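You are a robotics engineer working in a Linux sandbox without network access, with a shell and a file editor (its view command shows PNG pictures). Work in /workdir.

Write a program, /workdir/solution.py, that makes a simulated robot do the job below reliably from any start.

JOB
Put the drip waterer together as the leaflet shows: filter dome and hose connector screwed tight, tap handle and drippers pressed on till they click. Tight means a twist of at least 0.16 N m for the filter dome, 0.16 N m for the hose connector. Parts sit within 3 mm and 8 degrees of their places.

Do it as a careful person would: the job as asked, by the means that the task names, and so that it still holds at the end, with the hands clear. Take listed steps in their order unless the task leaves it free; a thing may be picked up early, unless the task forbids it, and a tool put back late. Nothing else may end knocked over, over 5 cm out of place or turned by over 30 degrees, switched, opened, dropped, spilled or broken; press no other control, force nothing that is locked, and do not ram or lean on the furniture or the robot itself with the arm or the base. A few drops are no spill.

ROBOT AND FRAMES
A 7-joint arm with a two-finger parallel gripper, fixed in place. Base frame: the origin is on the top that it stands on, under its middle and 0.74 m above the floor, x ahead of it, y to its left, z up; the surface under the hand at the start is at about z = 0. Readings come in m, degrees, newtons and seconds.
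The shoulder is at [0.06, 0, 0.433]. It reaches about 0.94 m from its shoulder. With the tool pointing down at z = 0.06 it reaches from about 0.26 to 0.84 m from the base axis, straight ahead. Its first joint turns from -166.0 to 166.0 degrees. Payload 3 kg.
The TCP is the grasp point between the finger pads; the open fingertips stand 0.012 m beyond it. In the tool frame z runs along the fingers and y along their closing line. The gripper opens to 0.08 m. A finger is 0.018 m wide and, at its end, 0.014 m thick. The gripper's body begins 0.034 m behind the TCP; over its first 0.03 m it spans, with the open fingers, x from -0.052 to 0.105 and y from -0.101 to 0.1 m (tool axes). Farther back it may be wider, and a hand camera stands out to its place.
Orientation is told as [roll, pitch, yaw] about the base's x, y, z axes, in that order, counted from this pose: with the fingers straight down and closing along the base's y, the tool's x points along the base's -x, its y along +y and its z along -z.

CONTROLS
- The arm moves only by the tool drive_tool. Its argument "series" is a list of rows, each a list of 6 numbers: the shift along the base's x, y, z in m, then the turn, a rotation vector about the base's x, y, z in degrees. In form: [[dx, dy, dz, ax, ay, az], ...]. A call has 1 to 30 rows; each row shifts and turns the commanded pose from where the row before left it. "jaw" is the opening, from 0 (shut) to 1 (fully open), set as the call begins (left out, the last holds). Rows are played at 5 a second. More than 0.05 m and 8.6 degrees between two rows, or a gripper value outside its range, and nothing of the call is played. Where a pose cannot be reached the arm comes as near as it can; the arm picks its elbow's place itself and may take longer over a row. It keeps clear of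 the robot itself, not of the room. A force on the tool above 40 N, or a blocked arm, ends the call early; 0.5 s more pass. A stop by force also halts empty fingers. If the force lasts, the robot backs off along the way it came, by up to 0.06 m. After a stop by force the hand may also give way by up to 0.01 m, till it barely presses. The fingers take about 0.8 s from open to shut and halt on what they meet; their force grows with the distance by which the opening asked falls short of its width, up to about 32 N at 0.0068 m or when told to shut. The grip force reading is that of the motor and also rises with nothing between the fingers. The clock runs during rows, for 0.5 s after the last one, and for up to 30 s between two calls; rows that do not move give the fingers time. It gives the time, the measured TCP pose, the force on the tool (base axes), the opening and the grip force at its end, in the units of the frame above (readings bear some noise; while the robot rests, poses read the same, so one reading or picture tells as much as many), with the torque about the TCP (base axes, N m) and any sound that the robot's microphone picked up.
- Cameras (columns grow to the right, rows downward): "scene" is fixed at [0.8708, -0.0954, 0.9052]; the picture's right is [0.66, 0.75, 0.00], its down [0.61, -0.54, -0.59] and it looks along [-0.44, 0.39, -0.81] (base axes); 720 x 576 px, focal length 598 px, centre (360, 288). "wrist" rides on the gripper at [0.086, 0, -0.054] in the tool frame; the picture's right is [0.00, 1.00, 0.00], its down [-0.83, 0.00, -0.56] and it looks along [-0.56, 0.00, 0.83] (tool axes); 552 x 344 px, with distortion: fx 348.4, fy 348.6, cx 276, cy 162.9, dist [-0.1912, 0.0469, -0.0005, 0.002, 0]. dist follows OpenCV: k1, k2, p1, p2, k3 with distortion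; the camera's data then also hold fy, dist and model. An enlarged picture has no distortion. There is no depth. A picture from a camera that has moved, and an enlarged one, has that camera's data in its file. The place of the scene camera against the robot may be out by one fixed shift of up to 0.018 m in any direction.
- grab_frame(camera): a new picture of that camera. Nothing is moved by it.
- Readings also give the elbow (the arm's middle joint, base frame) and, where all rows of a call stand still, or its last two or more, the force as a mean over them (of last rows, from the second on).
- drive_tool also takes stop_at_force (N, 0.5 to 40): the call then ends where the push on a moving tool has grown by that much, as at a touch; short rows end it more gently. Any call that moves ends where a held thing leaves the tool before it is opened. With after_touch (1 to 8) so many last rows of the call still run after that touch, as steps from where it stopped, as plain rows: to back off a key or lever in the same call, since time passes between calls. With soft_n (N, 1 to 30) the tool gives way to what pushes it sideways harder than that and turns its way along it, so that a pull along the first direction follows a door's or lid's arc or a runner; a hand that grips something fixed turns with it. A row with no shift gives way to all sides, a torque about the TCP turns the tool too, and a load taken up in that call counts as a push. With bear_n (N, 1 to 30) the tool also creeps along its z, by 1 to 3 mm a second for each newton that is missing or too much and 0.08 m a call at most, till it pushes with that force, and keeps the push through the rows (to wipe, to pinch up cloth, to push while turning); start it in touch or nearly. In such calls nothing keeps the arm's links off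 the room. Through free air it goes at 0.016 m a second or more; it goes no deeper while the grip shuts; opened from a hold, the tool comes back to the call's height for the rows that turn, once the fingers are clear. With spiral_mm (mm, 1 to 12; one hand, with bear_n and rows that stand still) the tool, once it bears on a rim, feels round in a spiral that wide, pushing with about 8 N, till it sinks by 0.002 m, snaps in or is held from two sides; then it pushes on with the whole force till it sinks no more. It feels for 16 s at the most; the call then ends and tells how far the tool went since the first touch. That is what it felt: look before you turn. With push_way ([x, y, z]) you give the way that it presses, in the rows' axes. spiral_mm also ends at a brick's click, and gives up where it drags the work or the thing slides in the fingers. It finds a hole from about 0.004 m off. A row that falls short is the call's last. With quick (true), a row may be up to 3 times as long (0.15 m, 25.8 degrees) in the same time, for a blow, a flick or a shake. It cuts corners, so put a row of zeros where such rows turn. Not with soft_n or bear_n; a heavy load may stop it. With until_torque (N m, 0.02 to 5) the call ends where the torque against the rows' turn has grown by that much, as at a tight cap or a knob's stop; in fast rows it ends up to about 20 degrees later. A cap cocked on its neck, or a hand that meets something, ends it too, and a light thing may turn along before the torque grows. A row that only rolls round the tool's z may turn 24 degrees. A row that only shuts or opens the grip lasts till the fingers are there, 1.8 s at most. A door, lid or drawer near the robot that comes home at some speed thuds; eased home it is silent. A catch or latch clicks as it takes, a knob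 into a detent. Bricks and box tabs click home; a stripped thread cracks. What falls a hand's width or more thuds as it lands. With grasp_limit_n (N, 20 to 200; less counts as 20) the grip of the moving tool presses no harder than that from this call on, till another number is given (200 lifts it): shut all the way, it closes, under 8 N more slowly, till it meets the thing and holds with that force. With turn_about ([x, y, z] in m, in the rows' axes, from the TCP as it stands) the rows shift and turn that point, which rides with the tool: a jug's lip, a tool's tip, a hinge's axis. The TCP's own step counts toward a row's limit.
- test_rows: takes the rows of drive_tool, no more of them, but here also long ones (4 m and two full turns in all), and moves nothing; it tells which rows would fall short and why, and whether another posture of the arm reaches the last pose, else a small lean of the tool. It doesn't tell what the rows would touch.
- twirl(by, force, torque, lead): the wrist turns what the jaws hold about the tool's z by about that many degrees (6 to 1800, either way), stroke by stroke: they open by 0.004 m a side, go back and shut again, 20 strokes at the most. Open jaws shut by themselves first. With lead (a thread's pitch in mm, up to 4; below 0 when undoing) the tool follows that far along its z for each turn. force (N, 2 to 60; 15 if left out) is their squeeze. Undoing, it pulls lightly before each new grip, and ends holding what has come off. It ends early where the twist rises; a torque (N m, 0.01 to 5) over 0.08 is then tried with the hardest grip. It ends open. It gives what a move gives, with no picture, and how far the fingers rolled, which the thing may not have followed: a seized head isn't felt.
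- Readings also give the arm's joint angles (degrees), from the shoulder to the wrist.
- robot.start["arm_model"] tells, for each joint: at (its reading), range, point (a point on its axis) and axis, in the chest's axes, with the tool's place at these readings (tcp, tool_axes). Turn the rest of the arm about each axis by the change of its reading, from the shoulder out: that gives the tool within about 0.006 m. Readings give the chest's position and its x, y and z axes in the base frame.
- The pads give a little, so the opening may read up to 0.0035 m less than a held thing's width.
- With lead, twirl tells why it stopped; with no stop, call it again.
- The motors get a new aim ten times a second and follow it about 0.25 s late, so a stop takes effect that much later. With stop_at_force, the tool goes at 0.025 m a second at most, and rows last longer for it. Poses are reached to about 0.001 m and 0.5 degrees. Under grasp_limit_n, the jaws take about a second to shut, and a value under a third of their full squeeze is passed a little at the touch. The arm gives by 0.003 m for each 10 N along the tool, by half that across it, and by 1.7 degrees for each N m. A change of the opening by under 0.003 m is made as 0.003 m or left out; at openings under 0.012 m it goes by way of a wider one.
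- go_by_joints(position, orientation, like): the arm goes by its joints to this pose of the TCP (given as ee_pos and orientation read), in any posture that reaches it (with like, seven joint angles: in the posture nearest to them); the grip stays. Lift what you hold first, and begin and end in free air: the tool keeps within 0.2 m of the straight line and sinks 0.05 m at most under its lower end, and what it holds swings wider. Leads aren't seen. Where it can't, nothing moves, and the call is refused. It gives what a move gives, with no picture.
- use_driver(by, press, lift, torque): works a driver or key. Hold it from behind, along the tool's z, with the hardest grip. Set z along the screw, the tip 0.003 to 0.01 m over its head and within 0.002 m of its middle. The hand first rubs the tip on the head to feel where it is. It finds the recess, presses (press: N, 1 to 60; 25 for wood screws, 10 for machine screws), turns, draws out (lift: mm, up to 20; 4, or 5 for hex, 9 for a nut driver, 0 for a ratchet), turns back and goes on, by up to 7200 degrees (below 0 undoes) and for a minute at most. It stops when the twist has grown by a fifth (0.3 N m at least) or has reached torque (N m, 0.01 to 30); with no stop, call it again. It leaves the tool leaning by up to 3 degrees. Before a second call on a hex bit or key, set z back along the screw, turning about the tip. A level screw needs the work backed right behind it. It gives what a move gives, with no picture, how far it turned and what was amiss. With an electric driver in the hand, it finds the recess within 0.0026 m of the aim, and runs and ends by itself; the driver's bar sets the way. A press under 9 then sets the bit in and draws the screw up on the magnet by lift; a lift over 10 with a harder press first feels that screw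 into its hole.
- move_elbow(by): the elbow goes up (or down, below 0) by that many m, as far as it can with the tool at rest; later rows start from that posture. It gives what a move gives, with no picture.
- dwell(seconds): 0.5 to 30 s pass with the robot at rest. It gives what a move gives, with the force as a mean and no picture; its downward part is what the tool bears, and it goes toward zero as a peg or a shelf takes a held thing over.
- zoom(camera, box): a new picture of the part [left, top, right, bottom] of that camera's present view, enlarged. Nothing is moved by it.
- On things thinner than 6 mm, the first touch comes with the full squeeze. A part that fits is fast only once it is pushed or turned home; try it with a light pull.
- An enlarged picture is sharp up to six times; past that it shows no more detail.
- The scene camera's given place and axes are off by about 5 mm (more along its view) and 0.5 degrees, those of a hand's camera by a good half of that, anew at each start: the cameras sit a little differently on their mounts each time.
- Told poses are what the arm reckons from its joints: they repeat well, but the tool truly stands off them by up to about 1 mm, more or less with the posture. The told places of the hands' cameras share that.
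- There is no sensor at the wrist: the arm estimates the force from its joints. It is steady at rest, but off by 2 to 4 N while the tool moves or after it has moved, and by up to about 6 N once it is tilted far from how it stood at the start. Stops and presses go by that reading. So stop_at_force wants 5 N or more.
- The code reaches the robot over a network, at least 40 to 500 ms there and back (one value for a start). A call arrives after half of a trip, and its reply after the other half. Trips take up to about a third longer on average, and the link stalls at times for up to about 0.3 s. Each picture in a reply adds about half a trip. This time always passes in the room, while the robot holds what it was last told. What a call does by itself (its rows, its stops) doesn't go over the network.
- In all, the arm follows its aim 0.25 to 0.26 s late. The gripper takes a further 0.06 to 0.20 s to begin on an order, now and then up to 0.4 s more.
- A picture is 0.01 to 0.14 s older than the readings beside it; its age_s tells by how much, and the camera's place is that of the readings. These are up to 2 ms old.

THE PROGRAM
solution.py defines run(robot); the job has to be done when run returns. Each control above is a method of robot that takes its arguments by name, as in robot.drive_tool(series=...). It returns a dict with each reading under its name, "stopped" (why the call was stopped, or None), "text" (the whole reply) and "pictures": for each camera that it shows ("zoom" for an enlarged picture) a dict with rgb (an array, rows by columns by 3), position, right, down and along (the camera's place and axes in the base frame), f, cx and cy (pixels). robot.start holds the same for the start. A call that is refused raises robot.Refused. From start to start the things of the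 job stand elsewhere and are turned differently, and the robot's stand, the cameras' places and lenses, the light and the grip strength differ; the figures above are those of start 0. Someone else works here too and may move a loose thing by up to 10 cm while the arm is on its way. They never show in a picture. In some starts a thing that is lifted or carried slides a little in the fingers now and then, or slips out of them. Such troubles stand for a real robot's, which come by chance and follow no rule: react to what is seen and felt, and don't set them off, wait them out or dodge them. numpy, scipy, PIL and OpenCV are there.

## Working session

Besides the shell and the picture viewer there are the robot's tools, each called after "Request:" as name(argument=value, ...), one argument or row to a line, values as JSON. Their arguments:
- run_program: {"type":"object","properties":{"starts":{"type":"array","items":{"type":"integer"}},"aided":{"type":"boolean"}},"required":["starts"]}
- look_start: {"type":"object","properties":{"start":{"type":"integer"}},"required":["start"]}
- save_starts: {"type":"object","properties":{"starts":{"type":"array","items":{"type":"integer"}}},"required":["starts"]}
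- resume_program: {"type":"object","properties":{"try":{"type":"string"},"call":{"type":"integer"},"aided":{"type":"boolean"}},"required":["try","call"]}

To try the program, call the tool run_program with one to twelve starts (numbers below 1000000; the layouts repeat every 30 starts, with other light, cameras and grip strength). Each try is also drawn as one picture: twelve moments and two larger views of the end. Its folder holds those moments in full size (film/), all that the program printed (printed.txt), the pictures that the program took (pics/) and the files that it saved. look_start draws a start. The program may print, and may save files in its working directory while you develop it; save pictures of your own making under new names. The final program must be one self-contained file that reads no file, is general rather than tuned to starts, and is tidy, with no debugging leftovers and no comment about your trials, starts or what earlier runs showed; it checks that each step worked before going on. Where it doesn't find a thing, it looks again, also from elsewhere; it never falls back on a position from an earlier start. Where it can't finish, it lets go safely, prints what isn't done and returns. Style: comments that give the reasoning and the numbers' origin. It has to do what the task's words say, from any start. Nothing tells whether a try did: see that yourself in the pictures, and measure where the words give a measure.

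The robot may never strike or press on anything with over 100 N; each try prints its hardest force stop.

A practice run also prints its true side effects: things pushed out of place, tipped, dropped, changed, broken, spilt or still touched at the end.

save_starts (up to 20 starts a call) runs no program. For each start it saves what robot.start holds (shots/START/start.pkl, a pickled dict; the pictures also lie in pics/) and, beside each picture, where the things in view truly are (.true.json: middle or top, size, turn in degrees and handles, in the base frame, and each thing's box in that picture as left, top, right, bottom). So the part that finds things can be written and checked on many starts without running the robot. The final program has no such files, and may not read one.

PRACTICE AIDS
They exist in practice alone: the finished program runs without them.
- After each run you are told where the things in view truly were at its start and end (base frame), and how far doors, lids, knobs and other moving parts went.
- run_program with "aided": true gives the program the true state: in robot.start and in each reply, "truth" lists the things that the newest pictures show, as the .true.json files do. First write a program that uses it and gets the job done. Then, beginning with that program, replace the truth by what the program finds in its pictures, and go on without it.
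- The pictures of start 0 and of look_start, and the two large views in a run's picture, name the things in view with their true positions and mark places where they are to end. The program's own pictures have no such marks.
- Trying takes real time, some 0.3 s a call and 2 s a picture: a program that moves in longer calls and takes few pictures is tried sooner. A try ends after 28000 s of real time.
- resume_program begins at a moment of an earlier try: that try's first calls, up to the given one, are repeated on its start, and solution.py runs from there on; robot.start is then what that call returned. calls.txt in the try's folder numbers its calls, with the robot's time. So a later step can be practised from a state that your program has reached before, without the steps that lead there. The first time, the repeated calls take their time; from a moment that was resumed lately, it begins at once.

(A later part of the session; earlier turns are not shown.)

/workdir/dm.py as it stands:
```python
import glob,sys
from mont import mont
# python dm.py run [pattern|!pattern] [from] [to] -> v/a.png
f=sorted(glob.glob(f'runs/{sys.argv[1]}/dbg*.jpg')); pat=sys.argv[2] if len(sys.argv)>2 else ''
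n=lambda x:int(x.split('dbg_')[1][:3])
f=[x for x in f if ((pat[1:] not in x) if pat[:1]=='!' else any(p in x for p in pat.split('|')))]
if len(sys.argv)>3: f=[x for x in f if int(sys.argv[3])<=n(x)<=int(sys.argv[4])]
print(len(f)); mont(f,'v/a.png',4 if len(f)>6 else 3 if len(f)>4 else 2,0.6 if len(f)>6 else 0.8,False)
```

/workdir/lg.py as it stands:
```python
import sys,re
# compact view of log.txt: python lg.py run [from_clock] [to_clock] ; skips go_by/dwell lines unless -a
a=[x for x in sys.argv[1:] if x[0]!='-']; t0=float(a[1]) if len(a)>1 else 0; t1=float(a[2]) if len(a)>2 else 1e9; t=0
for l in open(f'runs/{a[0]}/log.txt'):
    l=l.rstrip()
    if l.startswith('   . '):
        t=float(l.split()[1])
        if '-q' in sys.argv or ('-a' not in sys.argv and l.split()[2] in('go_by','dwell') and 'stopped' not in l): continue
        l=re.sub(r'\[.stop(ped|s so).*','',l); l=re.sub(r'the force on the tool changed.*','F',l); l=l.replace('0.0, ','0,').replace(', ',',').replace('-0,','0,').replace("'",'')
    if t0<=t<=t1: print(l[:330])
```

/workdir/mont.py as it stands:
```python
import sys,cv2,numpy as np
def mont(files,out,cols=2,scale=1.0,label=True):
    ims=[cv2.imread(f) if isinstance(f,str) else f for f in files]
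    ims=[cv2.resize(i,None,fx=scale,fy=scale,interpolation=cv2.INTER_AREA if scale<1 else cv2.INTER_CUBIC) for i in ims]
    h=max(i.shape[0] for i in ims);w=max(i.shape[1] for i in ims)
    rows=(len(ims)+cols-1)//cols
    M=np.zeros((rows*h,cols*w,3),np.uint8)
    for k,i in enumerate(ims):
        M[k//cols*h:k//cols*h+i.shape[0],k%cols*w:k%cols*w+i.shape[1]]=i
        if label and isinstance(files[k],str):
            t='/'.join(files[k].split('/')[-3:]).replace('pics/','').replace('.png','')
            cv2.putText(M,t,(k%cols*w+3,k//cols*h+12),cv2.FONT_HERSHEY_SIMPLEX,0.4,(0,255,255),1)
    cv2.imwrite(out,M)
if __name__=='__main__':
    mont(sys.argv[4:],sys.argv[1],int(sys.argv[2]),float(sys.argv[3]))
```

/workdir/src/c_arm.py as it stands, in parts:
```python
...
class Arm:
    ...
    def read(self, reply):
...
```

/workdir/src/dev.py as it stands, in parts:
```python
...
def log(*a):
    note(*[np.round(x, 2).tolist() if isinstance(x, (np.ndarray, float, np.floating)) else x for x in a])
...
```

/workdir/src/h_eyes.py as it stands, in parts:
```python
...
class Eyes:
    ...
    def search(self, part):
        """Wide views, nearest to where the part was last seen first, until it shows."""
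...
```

```bash
cd /workdir && python lg.py 021_start5 815 915 | grep -v guess | grep "bear_n\|press\|seated\|TROUBLE\|STATE\|stopped" | cut -c1-230; grep -n "56\.\|the force on" runs/021_start5/log.txt | grep -i "F \[" | grep -v "stop_at_force': [57]" | grep "stopped" | cut -c1-330 | tail -5; grep -h "^push\|^press\|^bear \|^touch\|^spiral\|^twists" runs/021_start[0236]/log.txt | tr '\n' ';' | sed 's/heard: //g; s/touch/\ntouch/g' | cut -c1-260
```

```text
   . 815.4 drive [0.5,-0.6,-13.8,0,-0.1,-0.1] {stop_at_force: 5} [310.4,451.9,98.9] [-0.2,9.9,90.1] F [0.6,0.1,2.1] T [0.01,-0.07,0.08] w 0.0 31.0 stopped in row 14: F
   . 817.7 drive [0,0,0,0,0,0.0] {bear_n: 15,push_way: [0,0,-1]} [310.8,454.2,97.5] [-0.3,9.4,90.2] F [-3.4,2.0,14.6] T [0.14,-0.21,0.11] w 0.0 31.8
press 15 1.75
   . 820.0 drive [0,0,0,0,0,0.0] {bear_n: 22,push_way: [0,0,-1]} [310.9,454.6,97.2] [-0.3,9.3,90.4] F [-4.4,-1.0,20.6] T [0.22,-0.18,0.17] w 0.0 31.6
press 22 1.45
   . 822.3 drive [0,0,0,0,0,0.0] {bear_n: 29,push_way: [0,0,-1]} [310.5,454.8,97.1] [-0.3,9.2,90.5] F [-6.6,-5.1,30.8] T [0.22,-0.14,0.25] w 0.0 31.0
press 29 1.35
TROUBLE the tap handle does not go home
seated? tap handle [-0.45, 0.8, 1.33, -0.02, -0.33, -2.08] 0.99 77
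   . 833.1 drive [-0.1,-0.1,-13.8,0,0.2,-0.2] {stop_at_force: 5} [310.9,451.5,98.8] [-0.5,9.9,90.2] F [0.4,-0.5,2.4] T [0.12,0.1,0.04] w 0.0 31.6 stopped in row 14: F
   . 835.5 drive [0,0,0,0,0,0.0] {bear_n: 15,push_way: [0,0,-1]} [310.7,453.4,97.6] [-0.6,9.6,90.3] F [-1.4,-2.9,16.7] T [0.03,0.06,0.13] w 0.0 30.8
press 15 1.85
   . 837.8 drive [0,0,0,0,0,0.0] {bear_n: 22,push_way: [0,0,-1]} [310.8,453.5,97.5] [-0.6,9.4,90.5] F [-3.5,-3.9,23.7] T [0.07,0.11,0.18] w 0.0 30.6
press 22 1.75
   . 840.1 drive [0,0,0,0,0,0.0] {bear_n: 29,push_way: [0,0,-1]} [310.6,453.8,97.4] [-0.6,9.3,90.6] F [-4.7,-5.2,28.4] T [0.08,0.12,0.22] w 0.0 31.3
press 29 1.65
TROUBLE the tap handle does not go home
seated? tap handle [-0.69, 0.72, 1.29, -0.03, 0.17, -2.26] 0.99 77
   . 850.8 drive [0.2,-0.4,-13.7,0,-0.2,-0.1] {stop_at_force: 5} [311.4,452.3,99.0] [-0.6,10.1,90.1] F [-0.7,0.7,3.3] T [-0.13,0.06,0.09] w 0.0 30.8 stopped in row 14: F
   . 853.2 drive [0,0,0,0,0,0.0] {bear_n: 15,push_way: [0,0,-1]} [311.2,454.0,97.7] [-0.6,9.7,90.2] F [-2.8,0.2,15.7] T [-0.09,0.06,0.17] w 0.0 31.4
press 15 1.95
   . 855.5 drive [0,0,0,0,0,0.0] {bear_n: 22,push_way: [0,0,-1]} [311.2,454.1,97.6] [-0.6,9.6,90.4] F [-3.9,-2.1,21.1] T [-0.08,0.09,0.25] w 0.0 31.5
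press 22 1.85
   . 857.8 drive [0,0,0,0,0,0.0] {bear_n: 29,push_way: [0,0,-1]} [311.2,454.7,97.1] [-0.6,9.5,90.5] F [-6.0,-3.5,28.4] T [-0.05,0.1,0.31] w 0.0 31.2
press 29 1.35
TROUBLE the tap handle does not go home
   . 858.8 drive [-0.3,4.1,24.7,0,0,0.0] {stop_at_force: 25} [311.1,454.8,98.7] [-0.6,9.4,90.4] F [-1.0,1.0,4.4] T [-0.08,-0.16,-0.09] w 0.2 0.1 stopped in row 2: the force on the tool passed its limit at 56 N (the readings are fr
seated? tap handle [-0.36, 0.76, 1.75, 0.11, -0.32, -2.1] 1.0 64
   . 866.8 drive [-0.5,-0.1,-14.5,-0.4,0.3,0.1] {stop_at_force: 5} [311.3,451.9,99.0] [-0.2,10.1,89.9] F [-1.5,0.7,4.4] T [0.03,-0.3,0.05] w 0.0 0.0 stopped in row 13: F
   . 869.1 drive [0,0,0,0,0,0.0] {bear_n: 15,push_way: [0,0,-1]} [311.3,454.0,97.7] [-0.3,9.7,90.0] F [-3.2,1.1,15.4] T [0.13,-0.29,0.01] w 0.0 0.6
press 15 1.95
   . 871.4 drive [0,0,0,0,0,0.0] {bear_n: 22,push_way: [0,0,-1]} [311.3,454.1,97.6] [-0.3,9.6,90.1] F [-3.0,-2.9,24.6] T [0.14,-0.28,0.14] w 0.0 0.1
press 22 1.85
   . 873.7 drive [0,0,0,0,0,0.0] {bear_n: 29,push_way: [0,0,-1]} [311.3,454.3,97.3] [-0.2,9.5,90.4] F [-6.2,-3.0,28.3] T [0.16,-0.22,0.17] w 0.0 0.2
press 29 1.55
TROUBLE the tap handle does not go home
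seated? tap handle [-0.78, 0.8, 0.27, -0.04, 0.23, -2.75] 0.99 79
   . 887.2 drive [0.2,-0.3,-14.7,0.1,0,0.0] {stop_at_force: 5} [310.4,451.6,97.7] [-0.3,10,90.0] F [-0.9,-0.4,3.1] T [-0.01,-0.02,0.18] w 0.0 32.1 stopped in row 16: F
   . 889.5 drive [0,0,0,0,0,0.0] {bear_n: 15,push_way: [0,0,-1]} [310.5,451.7,97.6] [-0.3,9.9,90.0] F [-2.9,-4.7,13.5] T [0,0.01,0.21] w 0.0 32.4
press 15 1.85 heard: snap
seated? tap handle [-0.58, 0.9, 0.38, -0.13, -0.03, -2.68] 0.99 82
STATE done5 clock 892.0
567:   . 807.3 drive [-0.2, 4.0, 24.7, 0.0, 0.0, 0.0] {'stop_at_force': 25} [310.7, 455.0, 98.9] [-0.6, 9.6, 90.2] F [-0.6, 0.7, 2.6] T [0.0, -0.14, 0.02] w 0.0 31.4 stopped in row 2: the force on the tool changed by as much as was asked; the commanded pose now lies on the ro 
609:   . 858.8 drive [-0.3, 4.1, 24.7, 0.0, 0.0, 0.0] {'stop_at_force': 25} [311.1, 454.8, 98.7] [-0.6, 9.4, 90.4] F [-1.0, 1.0, 4.4] T [-0.08, -0.16, -0.09] w 0.2 0.1 stopped in row 2: the force on the tool passed its limit at 56 N (the readings are from after the stop); the c 

touch 15.66;
touch 8.85;bear 6.65;push 11 0.25 ;push 16 -2.25 ;press 15 0.1 ;
touch 8.52;bear 8.42;spiral 8.42 stopped in row 8: it sank and bears again, or is held from two sides; the commanded pose is now the measured one;twists 717.2 2.44 [0.05, -0.06, -0.06, -0.15, -0.12, -0.1, -0.03, -0.06];twists 1119.7 -0.91 [-0.06, 0.24, 0.3, 0.
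touch 5.09;bear 4.99;twists 1061.49 -0.03 [0.27, 0.26, 0.16, 0.11, 0.0, -0.08, -0.07, -0.03];twists 1089.69 -0.16 [0.21, 0.32, 0.41, 0.41, 0.38, 0.31, 0.29, 0.34];
touch 1.45;bear 1.15;push 11 -0.05 snap;
touch 1.69;bear 1.39;push 11 0.29 snap;
touch 1.8;bear 1.5;push 11 1.4 ;push 16 0.5 snap;
touch 1.02;bear 0.82;push 11 0.02 snap;
touch 2.02;bear 1.62;push 11 1.22 ;push 16 0.12 snap;
touch 15.79;
touch 10.64;bear 10.14;push 11 6.24 ;push 16 1.64 ;press 15 -0.45 ;
touch 8.33;bear 8.33;spiral 8.23 stopped in row 8: it sank and bears again, or is held from two sides; the commanded pose is now the measured one;twists 298.6 5.74 [-0.15, -0.1, -0.02, -0.11, -0.06, -0.18, -0.1, -0.01];twists 680.6 2.56 [-0.07, -0.2, -0.14, -0
touch 4.4;bear 4.4;twists 1078.1 -0.69 [0.36, 0.3, 0.2, 0.54, 0.62, 0.52, 0.52, 0.48];
touch 1.7;bear 0.2;
touch 0.41;bear 0.41;push 11 0.51 ;push 16 0.41 ;press 15 -0.68 snap;
touch 0.98;bear 0.88;push 11 0.58 ;push 16 0.58 ;press 15 0.26 ;press 22 -1.04 snap;
touch 1.36;bear 1.16;push 11 0.96 ;push 16 -0.24 snap;
touch 6.46;bear 2.06;push 11 1.66 ;push 16 0.56 snap;
touch 15.56;
touch 7.9;bear 6.9;push 11 2.2 ;push 16 -1.4 ;press 15 0.02 ;
touch 8.36;bear 7.46;twists 649.49 2.04 [0.05, 0.09, 0.05, -0.04, 0.03, 0.04, -0.05, -0.05];twists 1127.39 -1.94 [0.56, 0.68, 0.46, 0.51, 0.6, 0.52, 0.25, 0.62];
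touch 5.35;bear 5.35;twists 198.9 4.41 [0.04, -0.06, -0.07, -0.04, -0.2, -0.14, -0.18, -0.13];twists 652.1 2.27 [-0.01, -0.14, 0.18, 0.09, 0.11, 0.08, 0.04, -0.05];twists 683.4 2.12 [0.04, 0.08, 0.03, 0.09, 0.15, 0.07, 0.04, -0.04];twists 1073.7 0.28 [0.3, 0.2
touch 9.21;bear 1.51;push 11 -0.09 snap;
touch 1.35;bear 0.05;
touch 1.41;bear 1.91;push 11 0.51 snap;
touch 1.69;bear 1.39;push 11 0.29 snap;
touch 6.95;bear 1.95;push 11 1.85 ;push 16 0.75 snap;
touch 15.0;
touch 8.04;bear 7.14;push 11 3.84 ;push 16 -1.66 ;press 15 -0.79 ;
touch 8.69;bear 8.59;spiral 8.59 stopped in row 8: it sank and bears again, or is held from two sides; the commanded pose is now the measured one;twists 135.8 7.46 [0.03, 0.03, -0.14, -0.23, -0.31, -0.24, -0.19, -0.18];twists 317.9 5.94 [0.02, 0.06, 0.16, 0.08
touch 5.15;bear 5.05;twists 59.9 4.77 [0.34, 0.28, 0.23, 0.3, 0.34, 0.31, 0.23, 0.14];twists 197.2 -0.93 [0.12, 0.08, -0.02, 0.02, -0.15, -0.17, -0.11, -0.1];twists 366.7 -1.73 [0.0, 0.03, 0.17, 0.11, 0.17, 0.04, 0.06, -0.03];twists 467.8 -2.21 [-0.14, -0.19, 
touch 10.05;bear 0.05;
touch 0.83;bear 0.83;push 11 0.73 ;push 16 -0.27 snap;
touch 1.29;bear 1.19;push 11 1.09 ;push 16 0.99 ;press 15 0.11 ;press 22 0.01 ;press 29 0.01 ;
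touch 1.86;bear 1.66;push 11 1.56 ;push 16 1.36 ;press 15 -0.49 snap;
touch 3.34;bear 3.14;push 11 3.14 ;push 16 3.04 ;press 15 0.42 ;press 22 0.32 ;press 29 0.12 ;
```

```bash
cd /workdir && grep -n "heard" runs/021_start5/log.txt | grep "   \. " | cut -c1-260; echo; grep -n "heard" runs/021_start6/log.txt | grep "   \. " | cut -c1-260; t=$(grep "STATE hover6" runs/021_start6/log.txt | head -1 | awk '{print $4}'); python lg.py 021_start6 $t $(python -c "print($t+36)") | cut -c1-200; sed -n 609p runs/021_start5/log.txt
```

```text
623:   . 876.4 drive [-0.1, 4.1, 24.7, 0.0, 0.0, 0.0] {'stop_at_force': 25} [310.7, 455.6, 110.0] [-0.3, 10.0, 90.0] F [-1.3, 0.6, 0.3] T [-0.1, -0.11, -0.1] w 0.0 0.1  ['heard: snap']
715:   . 982.2 drive [0.0, 0.0, 0.0, 0.0, 0.0, 0.0] {'bear_n': 11, 'push_way': [0, 0, -1]} [312.0, 313.9, 67.9] [0.4, 10.3, -44.8] F [-2.6, 0.0, 11.8] T [-0.11, -0.16, 0.04] w 18.0 42.3  ['heard: snap']
792:   . 1066.0 drive [0.0, 0.0, 0.0, 0.0, 0.0, 0.0] {'bear_n': 11, 'push_way': [0, 0, -1]} [310.4, 280.2, 68.8] [-0.7, 1.6, 134.9] F [-1.0, -1.6, 12.1] T [-0.07, -0.07, -0.01] w 18.0 41.9  ['heard: snap']
875:   . 1160.9 drive [0.0, 0.0, 0.0, 0.0, 0.0, 0.0] {'bear_n': 11, 'push_way': [0, 0, -1]} [311.2, 244.2, 68.6] [-0.1, 1.6, -44.9] F [-4.6, 0.8, 10.4] T [-0.12, -0.11, 0.11] w 17.7 42.4  ['heard: snap']
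1068:   . 1385.0 drive [0.0, 0.0, 0.0, 0.0, 0.0, 0.0] {'bear_n': 22, 'push_way': [0, 0, -1]} [312.8, 208.8, 83.7] [1.6, 10.6, -44.4] F [-2.5, 0.9, 20.7] T [-0.26, -0.04, 0.05] w 9.5 0.6  ['heard: snap']

617:   . 845.8 drive [0.0, 0.0, 0.0, 0.0, 0.0, 0.0] {'bear_n': 6, 'push_way': [0, 0, -1]} [350.8, 311.0, 86.7] [0.1, 11.4, -179.8] F [1.7, 0.3, 4.7] T [-0.07, 0.33, 0.31] w 11.2 28.1  ['heard: snap']
700:   . 937.6 drive [0.0, 0.0, 0.0, 0.0, 0.0, 0.0] {'bear_n': 16, 'push_way': [0, 0, -1]} [487.3, 311.4, 67.7] [-0.1, 10.5, 44.9] F [-4.3, -3.2, 14.6] T [0.16, 0.31, 0.45] w 18.0 27.5  ['heard: snap']
826:   . 1084.2 drive [-1.1, -1.3, 25.1, 0.0, 0.0, 0.0]  [519.6, 309.4, 96.3] [0.0, 0.4, 44.9] F [0.3, 1.6, -0.1] T [0.16, 0.07, -0.15] w 8.3 0.1  ['heard: snap']
950:   . 1232.0 drive [0.0, 0.0, 0.0, 0.0, 0.0, 0.0] {'bear_n': 15, 'push_way': [0, 0, -1]} [557.6, 311.9, 83.5] [-0.6, 1.6, 44.9] F [-2.0, -0.1, 15.7] T [-0.15, 0.06, 0.09] w 8.2 0.1  ['heard: snap']
1130:   . 1438.1 drive [-2.1, -2.1, 24.0, 0.0, 0.0, 0.0]  [590.9, 310.1, 93.4] [-1.3, 10.7, 44.7] F [1.0, 0.4, -1.3] T [0.24, 0.36, 0.06] w 9.4 0.1  ['heard: snap']
in hand black dripper 0.89 [0.56, -0.1, 0.58, 0.33, 1.14, 0.1]
seat [0.24, 0.2, 0.07] [0.12, 0.09, 0.13] 1.0 49
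STATE hover6 clock 1053.6
   . 1055.0 drive [0.5,0.5,-10.2,1.0,-0.5,0.0]  [521.4,310.6,84.6] [-0.1,0.9,44.9] F [1.7,1.0,-1.0] T [0.16,0.12,0.26] w 18.2 28.0
   . 1059.4 drive [0,-0.1,-15.5,0.1,0,0.0] {stop_at_force: 5} [521.4,310.5,70.4] [-0.1,0.9,44.9] F [0.4,1.0,0.1] T [0.21,0.05,0.34] w 18.2 28.2 stopped in row 17: F
touch 1.29
   . 1061.7 drive [0,0,0,0,0,0.0] {bear_n: 6,push_way: [0,0,-1]} [521.6,310.6,70.3] [-0.1,0.9,44.9] F [-1.9,-0.7,7.1] T [0.16,0.14,0.35] w 18.2 28.0
bear 1.19
   . 1064.0 drive [0,0,0,0,0,0.0] {bear_n: 11,push_way: [0,0,-1]} [521.6,310.6,70.2] [-0.2,0.9,44.9] F [-3.2,-1.3,9.9] T [0.16,0.12,0.35] w 18.2 28.2
push 11 1.09
   . 1066.3 drive [0,0,0,0,0,0.0] {bear_n: 16,push_way: [0,0,-1]} [521.7,310.7,70.1] [-0.2,0.9,44.9] F [-5.7,-3.2,17.0] T [0.14,0.19,0.35] w 18.2 28.3
push 16 0.99
   . 1068.5 drive [0,0,0,0,0,0.0] {jaw: 0.3225} [521.7,310.6,70.4] [-0.1,0.9,44.9] F [0.8,1.5,-1.5] T [0.21,0.17,0.27] w 26.2 0.0
   . 1069.8 drive [-1.3,0,29.1,0.1,0,0.0]  [520,310.4,92.3] [-0.1,0.9,44.9] F [0.5,1.6,-2.3] T [0.14,0.06,0.08] w 26.2 0.1
   . 1070.9 drive [0.4,0.2,5.2,0.1,0,0.0]  [520.3,310.8,98.1] [-0.1,0.9,44.9] F [1.3,2.1,-1.1] T [0.04,0.07,0.12] w 26.2 0.0
   . 1072.0 drive [0,0,0,0,0,0.0] {jaw: 0.1125} [520.3,310.8,98.0] [-0.1,0.9,44.9] F [1.2,1.9,-1.2] T [0.04,0.05,0.12] w 8.3 0.2
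   . 1075.8 drive [0.1,-0.2,-14.0,0.1,0,0.0] {stop_at_force: 5} [521.0,310.8,85.3] [-0.2,0.9,44.9] F [0.9,1.8,2.3] T [0.08,0.22,0.16] w 8.3 0.1
   . 1078.2 drive [0,0,0,0,0,0.0] {bear_n: 15,push_way: [0,0,-1]} [522.4,311.7,84.1] [0.1,0.6,44.9] F [-0.8,-0.2,15.3] T [0,0.16,0.1] w 8.5 0.1
press 15 0.11
   . 1080.5 drive [0,0,0,0,0,0.0] {bear_n: 22,push_way: [0,0,-1]} [522.4,311.7,84.0] [0,0.5,44.9] F [-2.7,-1.0,22.1] T [0.02,0.19,0.07] w 8.3 0.3
press 22 0.01
   . 1083.0 drive [0,0,0,0,0,0.0] {bear_n: 29,push_way: [0,0,-1]} [522.5,311.8,84.0] [0,0.4,44.9] F [-5.6,-2.5,29.7] T [-0.06,0.19,0.1] w 8.3 0.2
press 29 0.01
   . 1084.2 drive [-1.1,-1.3,25.1,0,0,0.0]  [519.6,309.4,96.3] [0,0.4,44.9] F [0.3,1.6,-0.1] T [0.16,0.07,-0.15] w 8.3 0.1  [heard: snap]
seated? black dripper [0.46, 0.27, -0.42, -0.42, 0.14, 0.67] 0.78 71
STATE done7 clock 1085.5
   . 858.8 drive [-0.3, 4.1, 24.7, 0.0, 0.0, 0.0] {'stop_at_force': 25} [311.1, 454.8, 98.7] [-0.6, 9.4, 90.4] F [-1.0, 1.0, 4.4] T [-0.08, -0.16, -0.09] w 0.2 0.1 stopped in row 2: the force on the tool passed its limit at 56 N (the readings are from after the stop); the c 
```

```bash
cd /workdir && t=$(grep "STATE hover3" runs/021_start6/log.txt | tail -1 | awk '{print $4}'); grep -n "TROUBLE\|STATE" runs/021_start6/log.txt | cut -c1-100 | tr '\n' ';'; echo; python lg.py 021_start6 $t $(python -c "print($t+75)") | cut -c1-210
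```

```text
58:STATE hover0 clock 88.0;66:STATE done1 clock 95.5;99:STATE hover1 clock 128.8;119:STATE done2 clock 155.6;150:STATE hover2 clock 188.7;272:STATE done3 clock 395.9;300:TROUBLE the arm was stopped on its way: the held thing left the tool; the commanded pose is now ;374:STATE hover3 clock 509.6;394:TROUBLE the hose connector does not sit right;512:STATE done4 clock 723.5;613:STATE hover4 clock 839.6;623:STATE done5 clock 850.5;692:STATE hover5 clock 925.1;706:STATE done6 clock 942.7;805:STATE hover6 clock 1053.6;829:STATE done7 clock 1085.5;935:STATE hover7 clock 1207.9;955:STATE done8 clock 1234.4;1069:TROUBLE the white dripper has shifted in the fingers;1109:STATE hover8 clock 1408.5;1133:STATE done9 clock 1439.3;
in hand hose connector 0.78 [-0.07, -0.71, -0.02, 0.36, -0.55, 0.08]
seat [0.04, 0.27, 0.01] [0.04, 0.09, 0.12] 0.96 96
STATE hover3 clock 509.6
   . 511.3 drive [0.5,-0.5,-11.2,0.3,-0.7,-0.0]  [294.4,309.4,85.5] [0.9,1.8,-119.7] F [0.7,1.6,-1.4] T [0.19,0.21,0.29] w 30.6 28.4
   . 514.4 drive [0.1,0.9,-15.7,0.2,0,-0.5] {stop_at_force: 5} [294.4,310.2,75.0] [0.9,2.1,-120.1] F [0.9,0.8,-3.0] T [0.22,0.27,0.12] w 30.4 27.7 stopped in row 12: F
touch 5.15
   . 516.7 drive [0,0,0,0,0,0.0] {bear_n: 6,push_way: [0,0,-1]} [294.4,310.3,74.9] [0.9,2.2,-120.1] F [-1.0,-1.0,5.5] T [0.18,0.26,0.12] w 30.4 27.7
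bear 5.05
   . 521.2 drive [0.1,-0.1,0,0,0,-90.0] {bear_n: 5,push_way: [0,0,-1],until_torque: 0.25} [295.0,310.7,74.3] [0.8,2.3,180.0] F [0.9,-0.5,0.2] T [0.24,0.12,0.3] w 29.9 28.3 stopped in row 13: the torque grew by 
   . 522.3 drive [0,0,0,0,0,-3.0]  [295.0,310.6,74.3] [0.8,2.3,177.3] F [1.1,-0.2,-0.1] T [0.27,0.13,0.34] w 29.9 27.6
   . 523.4 drive [0,0,0,0,0,-3.0]  [295.1,310.6,74.2] [0.8,2.3,174.1] F [0.5,0.5,-0.1] T [0.2,0.14,0.28] w 29.9 27.6
   . 524.5 drive [0,0,0,0,0,-3.0]  [295.0,310.6,74.2] [0.8,2.3,171.3] F [0.7,0.5,0.3] T [0.27,0.1,0.23] w 29.9 27.9
   . 525.6 drive [0,0,0,0,0,-3.0]  [295.0,310.6,74.2] [0.8,2.3,168.1] F [-0.1,1.0,0.4] T [0.18,-0.06,0.3] w 29.9 28.3
   . 526.7 drive [0,0,0,0,0,-3.0]  [295.0,310.6,74.2] [0.8,2.3,165.2] F [-0.5,1.6,0.4] T [0.16,0.04,0.34] w 29.9 28.0
   . 527.8 drive [0,0,0,0,0,-3.0]  [295.0,310.5,74.2] [0.7,2.3,162.0] F [-0.5,1.8,0.8] T [0.11,0.1,0.31] w 29.9 28.5
   . 528.9 drive [0,0,0,0,0,-3.0]  [295.0,310.5,74.1] [0.7,2.3,159.3] F [0,1.8,0.5] T [0.07,0.12,0.23] w 29.9 27.6
   . 530.0 drive [0,0,0,0,0,-3.0]  [295.0,310.5,74.1] [0.8,2.3,156.3] F [-0.3,1.7,0.5] T [0.09,0.1,0.14] w 29.9 28.0
twists 59.9 4.77 [0.34, 0.28, 0.23, 0.3, 0.34, 0.31, 0.23, 0.14]
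   . 531.7 drive [0,0,0,0,0,0.0] {jaw: 0.475} [295.0,310.5,74.1] [0.8,2.3,156.3] F [-0.2,2.0,0.3] T [0.07,0.11,0.14] w 37.9 0.3
   . 533.2 drive [-0.5,-0.2,35.7,0,0,0.0]  [294.6,310.2,110.2] [0.7,2.3,156.3] F [2.3,1.9,-1.0] T [0.02,0.29,-0.31] w 37.9 0.1
seated? hose connector [0.26, 0.18, 5.04, -0.33, -1.54, -0.32] 0.9 121
TROUBLE the hose connector does not sit right
   . 537.4 drive [-0.8,0.7,25.0,0,0,0.0] {stop_at_force: 25} [293.7,311.3,134.9] [0.8,2.3,156.3] F [1.0,1.8,-0.4] T [-0.06,0.09,-0.06] w 37.9 0.0
seated? hose connector [-0.1, 0.15, 4.71, -1.05, -1.45, 1.39] 0.91 116
   . 539.9 drive [0,0,0,0,0,0.0] {jaw: 0.475} [293.7,311.4,134.9] [0.8,2.3,156.3] F [0.9,1.9,-0.5] T [-0.09,0.09,-0.09] w 37.9 0.1
   . 545.8 drive [-0.4,-0.1,-40.3,-1.2,1.6,-0.1]  [293.8,309.8,69.3] [0.2,0.3,-120.2] F [0.5,2.0,-0.2] T [-0.01,0.1,0.28] w 37.9 0.1
   . 546.9 drive [0,0,0,0,0,0.0] {jaw: 0,grasp_limit_n: 200} [294.1,309.8,69.3] [0.2,-0.2,-120.2] F [1.4,1.2,-0.1] T [-0.02,0.1,0.15] w 29.9 28.2
   . 551.4 drive [-0.1,0.7,0,0,0,-90.0] {bear_n: 5,push_way: [0,0,-1],until_torque: 0.25} [293.7,311.2,68.8] [0.1,0,149.8] F [2.4,1.6,4.7] T [0.14,0.08,0.22] w 29.9 27.7
   . 553.4 drive [0,0,0,0,0,0.0] {jaw: 0.475} [293.7,311.2,68.8] [0.1,0,149.8] F [0.9,0.8,-0.5] T [0.2,0.03,0.2] w 38.1 0.0
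   . 555.1 drive [0,0,2.0,0,0,90.0]  [293.8,310.3,69.3] [0.2,-0.1,-119.9] F [-0.2,1.2,-0.6] T [0.03,-0.01,0.07] w 38.1 0.0
   . 556.2 drive [0.6,-0.1,0.5,0.2,0.1,-0.3]  [294.6,309.9,69.3] [-0.3,-0.1,-120.4] F [-0.5,1.2,-0.4] T [0.06,-0.08,0.08] w 38.1 0.1
   . 557.3 drive [0,0,0,0,0,0.0] {jaw: 0,grasp_limit_n: 200} [294.1,310,69.7] [-0.3,-0.1,-120.3] F [0,0.6,-0.5] T [0.14,-0.05,0.05] w 29.9 28.3
   . 562.2 drive [0.1,0.5,0,0,0,-90.0] {bear_n: 5,push_way: [0,0,-1],until_torque: 0.25} [293.8,311.3,69.3] [-0.2,0.1,149.6] F [-2.2,4.3,4.8] T [0.12,0.14,-0.01] w 29.9 27.9
   . 564.2 drive [0,0,0,0,0,0.0] {jaw: 0.475} [293.8,311.3,69.2] [-0.2,0.1,149.5] F [-0.3,1.5,-0.9] T [0.16,0.08,-0.03] w 37.9 0.0
   . 565.9 drive [0,0,2.0,0,0,90.1]  [293.8,310.3,68.5] [-0.4,0.2,-120.0] F [0.7,2.3,-0.8] T [-0.13,0.2,0.17] w 37.9 0.0
   . 567.0 drive [0.6,-0.1,1.3,-0.4,-0.2,-0.2]  [294.9,309.7,70.5] [0.1,0.1,-120.4] F [0.7,2.3,-1.4] T [-0.17,0.21,-0.05] w 37.9 0.0
   . 568.1 drive [0,0,0,0,0,0.0] {jaw: 0,grasp_limit_n: 200} [294.5,310.1,70.5] [0.1,0.2,-120.9] F [-0.7,3.6,-1.2] T [-0.04,0.23,-0.03] w 29.9 27.9
   . 570.0 drive [-0.2,0,0,0,0,-90.0] {bear_n: 5,push_way: [0,0,-1],until_torque: 0.25} [294.4,310.2,70.4] [0.1,-0.2,-138.0] F [0.2,3.1,0.1] T [-0.08,0.1,0.14] w 29.9 28.1 stopped in row 4: the torque grew by t
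   . 571.1 drive [0,0,0,0,0,-3.0]  [294.4,310.5,70.4] [0.1,-0.2,-140.7] F [0.8,3.6,-0.5] T [-0.1,0.23,0.12] w 29.9 28.1
   . 572.2 drive [0,0,0,0,0,-3.0]  [294.3,310.5,70.3] [0.1,-0.2,-143.9] F [0.3,3.1,-0.4] T [-0.09,0.3,0.08] w 29.9 28.0
   . 573.3 drive [0,0,0,0,0,-3.0]  [294.3,310.5,70.3] [0.1,-0.2,-147.1] F [0.1,3.0,-0.5] T [-0.05,0.21,-0.02] w 29.9 27.9
   . 574.4 drive [0,0,0,0,0,-3.0]  [294.3,310.5,70.3] [0.1,-0.2,-149.9] F [1.1,2.6,-1.0] T [-0.07,0.2,0.02] w 29.9 28.6
   . 575.5 drive [0,0,0,0,0,-3.0]  [294.3,310.6,70.3] [0.1,-0.2,-153.1] F [1.1,2.6,-0.2] T [0.01,0.31,-0.15] w 29.9 28.5
   . 576.6 drive [0,0,0,0,0,-3.0]  [294.3,310.6,70.3] [0.1,-0.2,-155.9] F [0.7,2.5,-1.6] T [-0.07,0.12,-0.17] w 29.9 27.5
   . 577.7 drive [0,0,0,0,0,-3.0]  [294.3,310.6,70.3] [0.1,-0.2,-158.7] F [0.7,2.8,-1.2] T [-0.05,0.05,-0.11] w 29.9 28.2
   . 578.8 drive [0,0,0,0,0,-3.0]  [294.3,310.7,70.3] [0.1,-0.2,-161.8] F [0.4,2.8,-1.5] T [-0.06,0.06,-0.1] w 29.9 28.3
twists 197.2 -0.93 [0.12, 0.08, -0.02, 0.02, -0.15, -0.17, -0.11, -0.1]
   . 582.5 drive [0.4,-0.1,0,0,0,-48.9] {bear_n: 5,push_way: [0,0,-1],until_torque: 0.25} [294.2,310.8,70.0] [0.1,-0.1,149.4] F [1.5,3.7,5.8] T [-0.13,0.34,0.06] w 29.9 27.6
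   . 584.0 drive [0,0,0,0,0,0.0] {jaw: 0.475} [294.2,310.7,69.9] [0.1,-0.1,149.3] F [1.0,1.8,0.3] T [-0.07,0.27,0.02] w 38.1 0.1
```

```bash
cd /workdir && cat > tw.py <<'EOF'
import re,sys,glob,numpy as np
for f in sys.argv[1:]:
    L=open(f'runs/{f}/log.txt').read().splitlines(); prev=None; idle=[]; out=[]; scr=False
    for l in L:
        if 'until_torque' in l: scr=True
        if l.startswith('STATE done'):
            if scr: print(f, 'idle n',len(idle)-1,'max|d|',np.abs(idle[:-1]).max().round(2),'last',idle[-1])
            scr=False; idle=[]
        m=re.search(r' T \[(.*?)\] w (\S+)',l)
        if m:
            t=float(m.group(1).split(',')[2]); w=float(m.group(2))
            if scr and prev and "'jaw'" in l and w>prev[1]+4 and w<60: idle.append(round(prev[0]-t,2))
            prev=(t,w)
EOF
python tw.py 020_start1 021_start{0,2,3,4,5,6}; for s in 0 3 4 5 6; do echo == $s; python lg.py 021_start$s -q | grep -v guess | grep -B4 -A3 TROUBLE | grep -v "^press\|seated\|does not go home\|^--" | cut -c1-150 | head -24; done
```

```text
020_start1 idle n 12 max|d| 0.12 last 0.07
020_start1 idle n 12 max|d| 0.1 last 0.19
021_start0 idle n 12 max|d| 0.04 last 0.44
021_start0 idle n 12 max|d| 0.16 last 0.28
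021_start2 idle n 12 max|d| 0.08 last 0.57
021_start2 idle n 12 max|d| 0.1 last 0.53
021_start3 idle n 12 max|d| 0.11 last 0.42
021_start3 idle n 12 max|d| 0.06 last 0.57
021_start4 idle n 12 max|d| 0.07 last 0.18
021_start4 idle n 12 max|d| 0.2 last 0.43
021_start5 idle n 12 max|d| 0.05 last 0.33
021_start5 idle n 12 max|d| 0.18 last 0.06
021_start6 idle n 12 max|d| 0.04 last 0.26
021_start6 idle n 12 max|d| 0.05 last 0.38
== 0
in hand white dripper 0.85 [-1.34, 0.18, 0.78, 0.34, -7.73, 0.04]
seat [0.0, -0.06, 0.05] [0.17, 0.17, 0.19] 1.0 21
in hand white dripper 0.74 [-1.83, 0.11, -0.3, -1.35, -9.21, -0.07]
seat [0.02, 0.12, -0.0] [0.14, 0.14, 0.19] 1.0 20
TROUBLE the white dripper has shifted in the fingers
in hand white dripper 0.83 [0.7, -0.55, 0.01, -0.41, -0.66, -0.23]
put 11.5 0.73
located white dripper [501.24, 186.52, 24.95] tilt 0.44 heading 127.76
== 3
take red dripper x (0, 0) 47.2 2.75 0
recheck [1.0, 0.98, 1.0] [0.17, -0.24, 0.23, -0.86, -0.24, -0.12]
pick error [-0.22, 0.31, -0.17, -0.08, 0.23, 0.1]
in hand red dripper 0.98 [0.07, 0.31, -0.5, 0.04, 2.45, -0.21]
TROUBLE the arm was stopped on its way: the held thing left the tool; the commanded pose is now the measured one
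   moved: red dripper [313.24, -416.77, 71.81] [360.93, -415.71, 17.69] 0.85
located red dripper [360.31, -415.48, 18.65] tilt 89.94 heading -13.26
take red dripper x (0, 0) 37.94 3.99 0
take black dripper x (0, 0) 14.69 3.72 0
   gone: black dripper
   moved: black dripper [403.24, -500.37, 17.93] [410.41, -435.63, 17.69] 0.86
recheck [0.95, 0.96, 0.0] [0.06, -0.17, 0.01, 0.15, -0.0, -0.03]
TROUBLE things have moved round the black dripper
located black dripper [410.62, -434.97, 17.36] tilt 87.38 heading 38.96
take black dripper x (0, 0) 39.38 3.77 0
recheck [0.98, 0.95, 0.97] [-0.71, -0.32, 0.12, 1.32, -0.36, 0.42]
== 4
twists 1083.8 -0.34 [0.23, 0.23, 0.39, 0.51, 0.49, 0.39, 0.36, 0.38]
STATE done4 clock 673.0
located tap handle [582.83, 128.3, 11.24] tilt 86.53 heading 38.72
TROUBLE the tap handle can't be reached
located tap handle [582.43, 128.51, 11.24] tilt 86.56 heading 38.69
TROUBLE the tap handle can't be reached
located tap handle [582.75, 127.96, 11.05] tilt 86.54 heading 38.65
TROUBLE the tap handle can't be reached
located tap handle [583.24, 128.09, 10.75] tilt 86.66 heading 38.66
TROUBLE the tap handle can't be reached
located tap handle [583.77, 128.47, 11.2] tilt 86.04 heading 38.46
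TROUBLE the tap handle can't be reached
located tap handle [583.44, 128.01, 11.07] tilt 86.07 heading 38.5
TROUBLE the tap handle can't be reached
located tap handle [582.79, 128.27, 11.02] tilt 86.67 heading 38.65
TROUBLE the tap handle can't be reached
located tap handle [582.36, 128.44, 11.37] tilt 86.54 heading 38.7
TROUBLE the tap handle can't be reached
== 5
push 16 1.54
located white dripper [423.74, 177.46, 18.78] tilt 86.31 heading 129.94
take white dripper x (0, 0) 42.31 3.26 0
   gone: white dripper
recheck [0.92, 0.91, 0.0] [-0.38, -0.32, 0.21, -0.02, 0.58, 0.2]
TROUBLE things have moved round the white dripper
   moved: white dripper [423.74, 177.46, 18.78] [433.89, 242.54, 17.69] 0.77
located white dripper [430.47, 239.75, 18.88] tilt 87.41 heading 33.22
take white dripper x (89, 0) 0.59 1.06 0
== 6
take hose connector x (0, 0) 47.72 3.85 0
recheck [0.81, 0.97, 0.76] [0.3, -0.02, -0.43, -0.26, -0.02, -0.21]
pick error [-0.43, 0.27, -0.69, 0.36, 0.09, 0.25]
in hand hose connector 0.93 [0.31, 0.41, -0.16, -0.15, 0.29, 0.34]
TROUBLE the arm was stopped on its way: the held thing left the tool; the commanded pose is now the measured one
   moved: hose connector [385.06, 122.06, 61.99] [377.81, 91.62, 13.29] 0.78
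located hose connector [378.03, 90.93, 13.76] tilt 108.67 heading 56.75
take hose connector x (0, 0) 28.67 3.45 0
touch 5.15
bear 5.05
twists 59.9 4.77 [0.34, 0.28, 0.23, 0.3, 0.34, 0.31, 0.23, 0.14]
TROUBLE the hose connector does not sit right
twists 197.2 -0.93 [0.12, 0.08, -0.02, 0.02, -0.15, -0.17, -0.11, -0.1]
twists 366.7 -1.73 [0.0, 0.03, 0.17, 0.11, 0.17, 0.04, 0.06, -0.03]
in hand white dripper 0.65 [-0.51, 0.75, -0.32, -2.01, -6.59, -0.26]
seat [-0.18, -0.17, -0.02] [0.13, 0.13, 0.19] 1.0 20
in hand white dripper 0.96 [1.23, -0.89, 0.36, 1.97, 8.02, 0.12]
seat [0.0, 0.41, -0.01] [0.11, 0.12, 0.19] 1.0 19
TROUBLE the white dripper has shifted in the fingers
in hand white dripper 0.95 [-0.62, -0.19, -0.33, -0.05, -0.5, -0.05]
put 9.62 0.53
located white dripper [500.3, 184.14, 25.09] tilt 0.52 heading -8.08
```

```bash
cd /workdir && sed -i "s/'last',idle\[-1\])/'last',idle[-1],[(k,v) for k,v in enumerate(idle[:-1]) if abs(v)>.09])/" tw.py && python tw.py 020_start1 021_start{0,2,3,4,5} | grep "(" ; python dm.py 021_start0 'held_white' && cp v/a.png v/b.png && python dm.py 021_start4 'refine_tap' 0 70; ls runs/021_start4/pics | tail -3
```

```text
020_start1 idle n 12 max|d| 0.12 last 0.07 [(2, -0.11), (9, 0.1), (10, 0.12)]
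020_start1 idle n 12 max|d| 0.1 last 0.19 [(11, -0.1)]
021_start0 idle n 12 max|d| 0.16 last 0.28 [(11, -0.16)]
021_start2 idle n 12 max|d| 0.1 last 0.53 [(11, -0.1)]
021_start3 idle n 12 max|d| 0.11 last 0.42 [(3, -0.11), (9, -0.11), (10, 0.11)]
021_start4 idle n 12 max|d| 0.2 last 0.43 [(11, 0.2)]
021_start5 idle n 12 max|d| 0.18 last 0.06 [(1, -0.1), (2, -0.1), (6, 0.18), (11, -0.13)]
13
21
488_zoom.png
489_zoom.json
489_zoom.png
```

View /workdir/v/b.png

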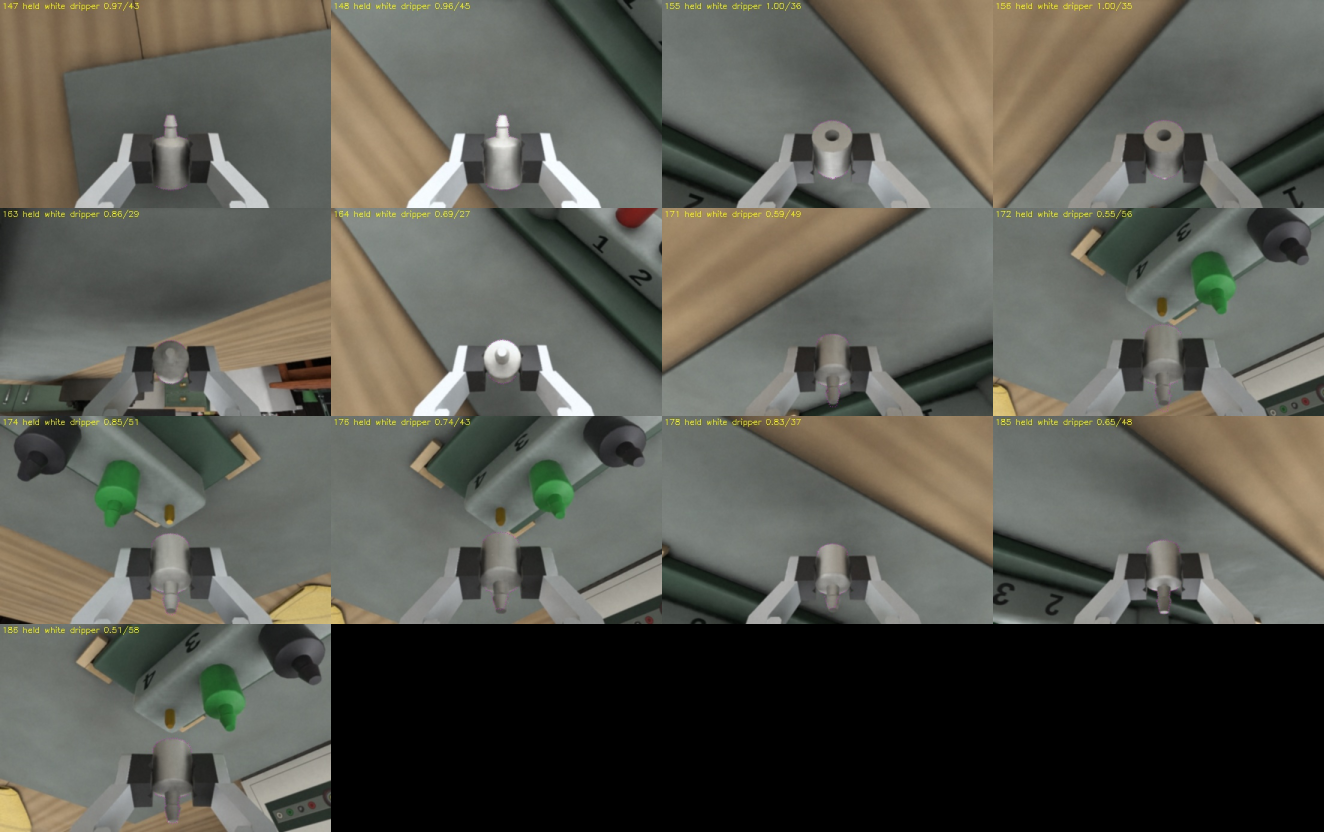

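```bash
cd /workdir && python dm.py 021_start4 'refine_tap' 0 46; cat t2.py sim.py | head -120
```

```text
0
exec(open('sim.py').read().split("if __name__")[0])
np.set_printoptions(suppress=True,precision=1,linewidth=200)
def setup(seed,k):
    B,st=scene(seed); R=Fake(st); arm=Arm(R); P=Planner(arm,B)
    for p in B.parts[:k]: p.pose=B.seat(p); p.mounted=True
    return B,arm,P,B.parts[k]
def who(T,opening,blocks):
    r=[(float(hand_clearance(T,opening,[b])),at(b.pose).round().tolist(),b.half.tolist()) for b in blocks]; return sorted(r)[:2]
if __name__=='__main__':
  for seed,k in((0,0),(3,2)):
    B,arm,P,part=setup(seed,k); print(part.name,at(inv(B.manifold),*part.middle()),B.manifold[:2,3],heading(B.manifold[:2,0]))
    h=part.holds[0]; G,c=P.grips(part,part.pose,h,[0],[0]); blocks=B.obstacles(but=part,margin=2)
    print(np.array([hand_clearance(part.pose@g,h.opening,blocks+STAND+TRUNK) for g in G])); print(who(part.pose@G[0],h.opening,blocks+STAND+TRUNK))
    print(P.mount(part,G[0],h) is None)
    seat=B.seat(part);T = seat @ shift(z=part.drop) @ turn("z", np.arange(0, 360, 15)) @ G[0]
    print(hand_clearance(T,h.width+7,blocks+STAND+TRUNK)); print(who(T[0],h.width+7,blocks+STAND+TRUNK))
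    print([ (arm.best_posture(t,blocks)[0] is not None, P.reach(t,shift(z=50)@t,blocks) is not None, P.reach(t,shift(z=50)@t,blocks,seat@turn('z',-90)@inv(seat)@t) is not None) for t in T[::3]])
# offline planning test: python sim.py seed_from seed_to [-v] ; fake robot + fake eyes
import sys,glob,pickle,time,json
src=''.join(open(f).read() for f in sorted(glob.glob('src/?_*.py')))
exec(src)
V='-v' in sys.argv
def log(*a):
    if V: print('   ',*[np.round(x,2).tolist() if isinstance(x,(np.ndarray,float,np.floating)) else x for x in a])
save_state=trace=show=keep=lambda *a,**k:None
class Fake:
    class Refused(Exception): pass
    def __init__(s,st): s.start=st; s.q=np.array(st['joint angles']); s.w=.08; s.n=0; s.width=0
    def reply(s,stopped=None):
        T=tool_pose(s.q); s.n+=1
        return {'ee_pos':(T[:3,3]/1000).tolist(),'orientation':Rotation.from_matrix(T[:3,:3]@FINGERS_DOWN[:3,:3]).as_euler('xyz',degrees=True).tolist(),'joint angles':s.q.tolist(),'grip_width':s.w,'force':[0,0,0],'stopped':stopped,'text':'','clock':0,'wrist_torque':[0,0,0]}
    def dwell(s,seconds): return s.reply()
    def go_by_joints(s,position,orientation,like): s.q=np.array(like); return s.reply()
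    def drive_tool(s,series,jaw=None,**k):
        if jaw is not None: s.w=max(jaw*.08,s.width/1000 if jaw==0 else 0)
        T=tool_pose(s.q)
        for r in series:
            T=frame(Rotation.from_rotvec(r[3:],degrees=True).as_matrix()@T[:3,:3],T[:3,3]+1000*np.array(r[:3]))
            q=follow(s.q,T)
            if q is None: print('   row falls short'); return s.reply('short')
            s.q=q
        return s.reply()
try: L=pickle.load(open('lay.pkl','rb'))
except OSError:
    L=[]
    for k in range(11):
        d=pickle.load(open(f'runs/007_start{k}/data.pkl','rb')); L.append((d['truth'],d['M']))
    pickle.dump(L,open('lay.pkl','wb'))
def scene(seed):
    rng=np.random.default_rng(seed); s=seed%11; th,M=L[s]
    B=Bench(M)
    for p in B.parts:
        t=th.get(p.name)
        for tries in range(200):
            c=1000*np.array(t['centre']) if t else at(M,rng.uniform(230,380),rng.uniform(-120,120),20)
            if tries or rng.random()<0.15*(seed>=11): c=c+np.r_[unit(rng.normal(size=2))*rng.uniform(20,100),0]
            tilt=t['tilt'] if t else 90
            rest=min(p.rests,key=lambda r:abs(r[0]+r[1]-tilt))
            p.pose=p.resting(rest,rng.uniform(0,360),c[0],c[1],B.ground(c))
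            if p is B.parts[0] and not tries and clearance(place(p.pose,p.skin),B.obstacles(but=p)+STAND)>-1: break
            if clearance(place(p.pose,p.skin),[k for k in B.obstacles(but=p) if at(k.pose,z=k.half[2])[2]>9]+STAND)>12 and length(c-SHOULDER)<985 and abs(at(inv(M),*c)[1])<150 and abs(at(inv(M),*c)[0])<390: break
        p.sure=1
    return B,pickle.load(open(f'shots/{s}/start.pkl','rb'))
def one(seed):
    B,st=scene(seed); R=Fake(st); job=Job(R); job.arm.read(R.reply()); job.bench=job.eyes.bench=B; job.planner=Planner(job.arm,B); e=job.eyes
    e.snap=lambda *a:type('P',(),{'pose':job.arm.pose@e.mount})(); e.glance=lambda:None
    B.measure=lambda pics,part:part.pose; B.refine=lambda pics,part,T:(T,[1]*3); e.in_hand=lambda o:B.grip
    o=[]; pick=job.pick
    def pk(part,move,pics): o[-1]+={None:'M',UPRIGHT:'s'}.get(move.rest,'r')+'%d'%angle(move.tool[:3,2],-UP)+('k%d'%move.skew if move.skew else ''); R.width=move.hold.width; pick(part,move,pics)
    job.pick=pk
    e.overlook(0,-60); t0=time.time()
    for part in B.parts:
        o.append(part.name.split()[-1][:4]+':' if 'drip' not in part.name else part.name[:3]+':')
        try:
            job.fetch(part); job.hover(part); job.arm.slide(shift(z=part.drop)@job.home); job.let_go(job.hold.width+7); job.arm.slide(shift(z=45)@job.arm.pose)
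        except Trouble as x:
            o[-1]+=f' **{x} @{at(inv(B.manifold),*part.middle())[:2].round()} r{length(part.middle()[:2]-SHOULDER[:2]):.0f} t{part.tilt():.0f}**'
            if '-x' in sys.argv: raise
            B.held=None; job.arm.load=np.zeros((0,3)); R.q=np.array(st['joint angles']); job.arm.read(R.reply())
        part.pose=B.seat(part); part.mounted=True
    return f'{seed} '+' '.join(o)+f' {time.time()-t0:.0f}s'
if __name__=='__main__':
    from multiprocessing import Pool
    seeds=range(int(sys.argv[1]),int(sys.argv[2]))
    for l in (map(one,seeds) if len(seeds)==1 else Pool().imap(one,seeds)):
        if '**' in l or '-f' not in sys.argv: print(l,flush=True)Traceback (most recent call last):
  File "/workdir/dm.py", line 8, in <module>
    print(len(f)); mont(f,'v/a.png',4 if len(f)>6 else 3 if len(f)>4 else 2,0.6 if len(f)>6 else 0.8,False)
                   ~~~~^^^^^^^^^^^^^^^^^^^^^^^^^^^^^^^^^^^^^^^^^^^^^^^^^^^^^^^^^^^^^^^^^^^^^^^^^^^^^^^^^^^^
  File "/workdir/mont.py", line 5, in mont
    h=max(i.shape[0] for i in ims);w=max(i.shape[1] for i in ims)
ValueError: max() iterable argument is empty
```

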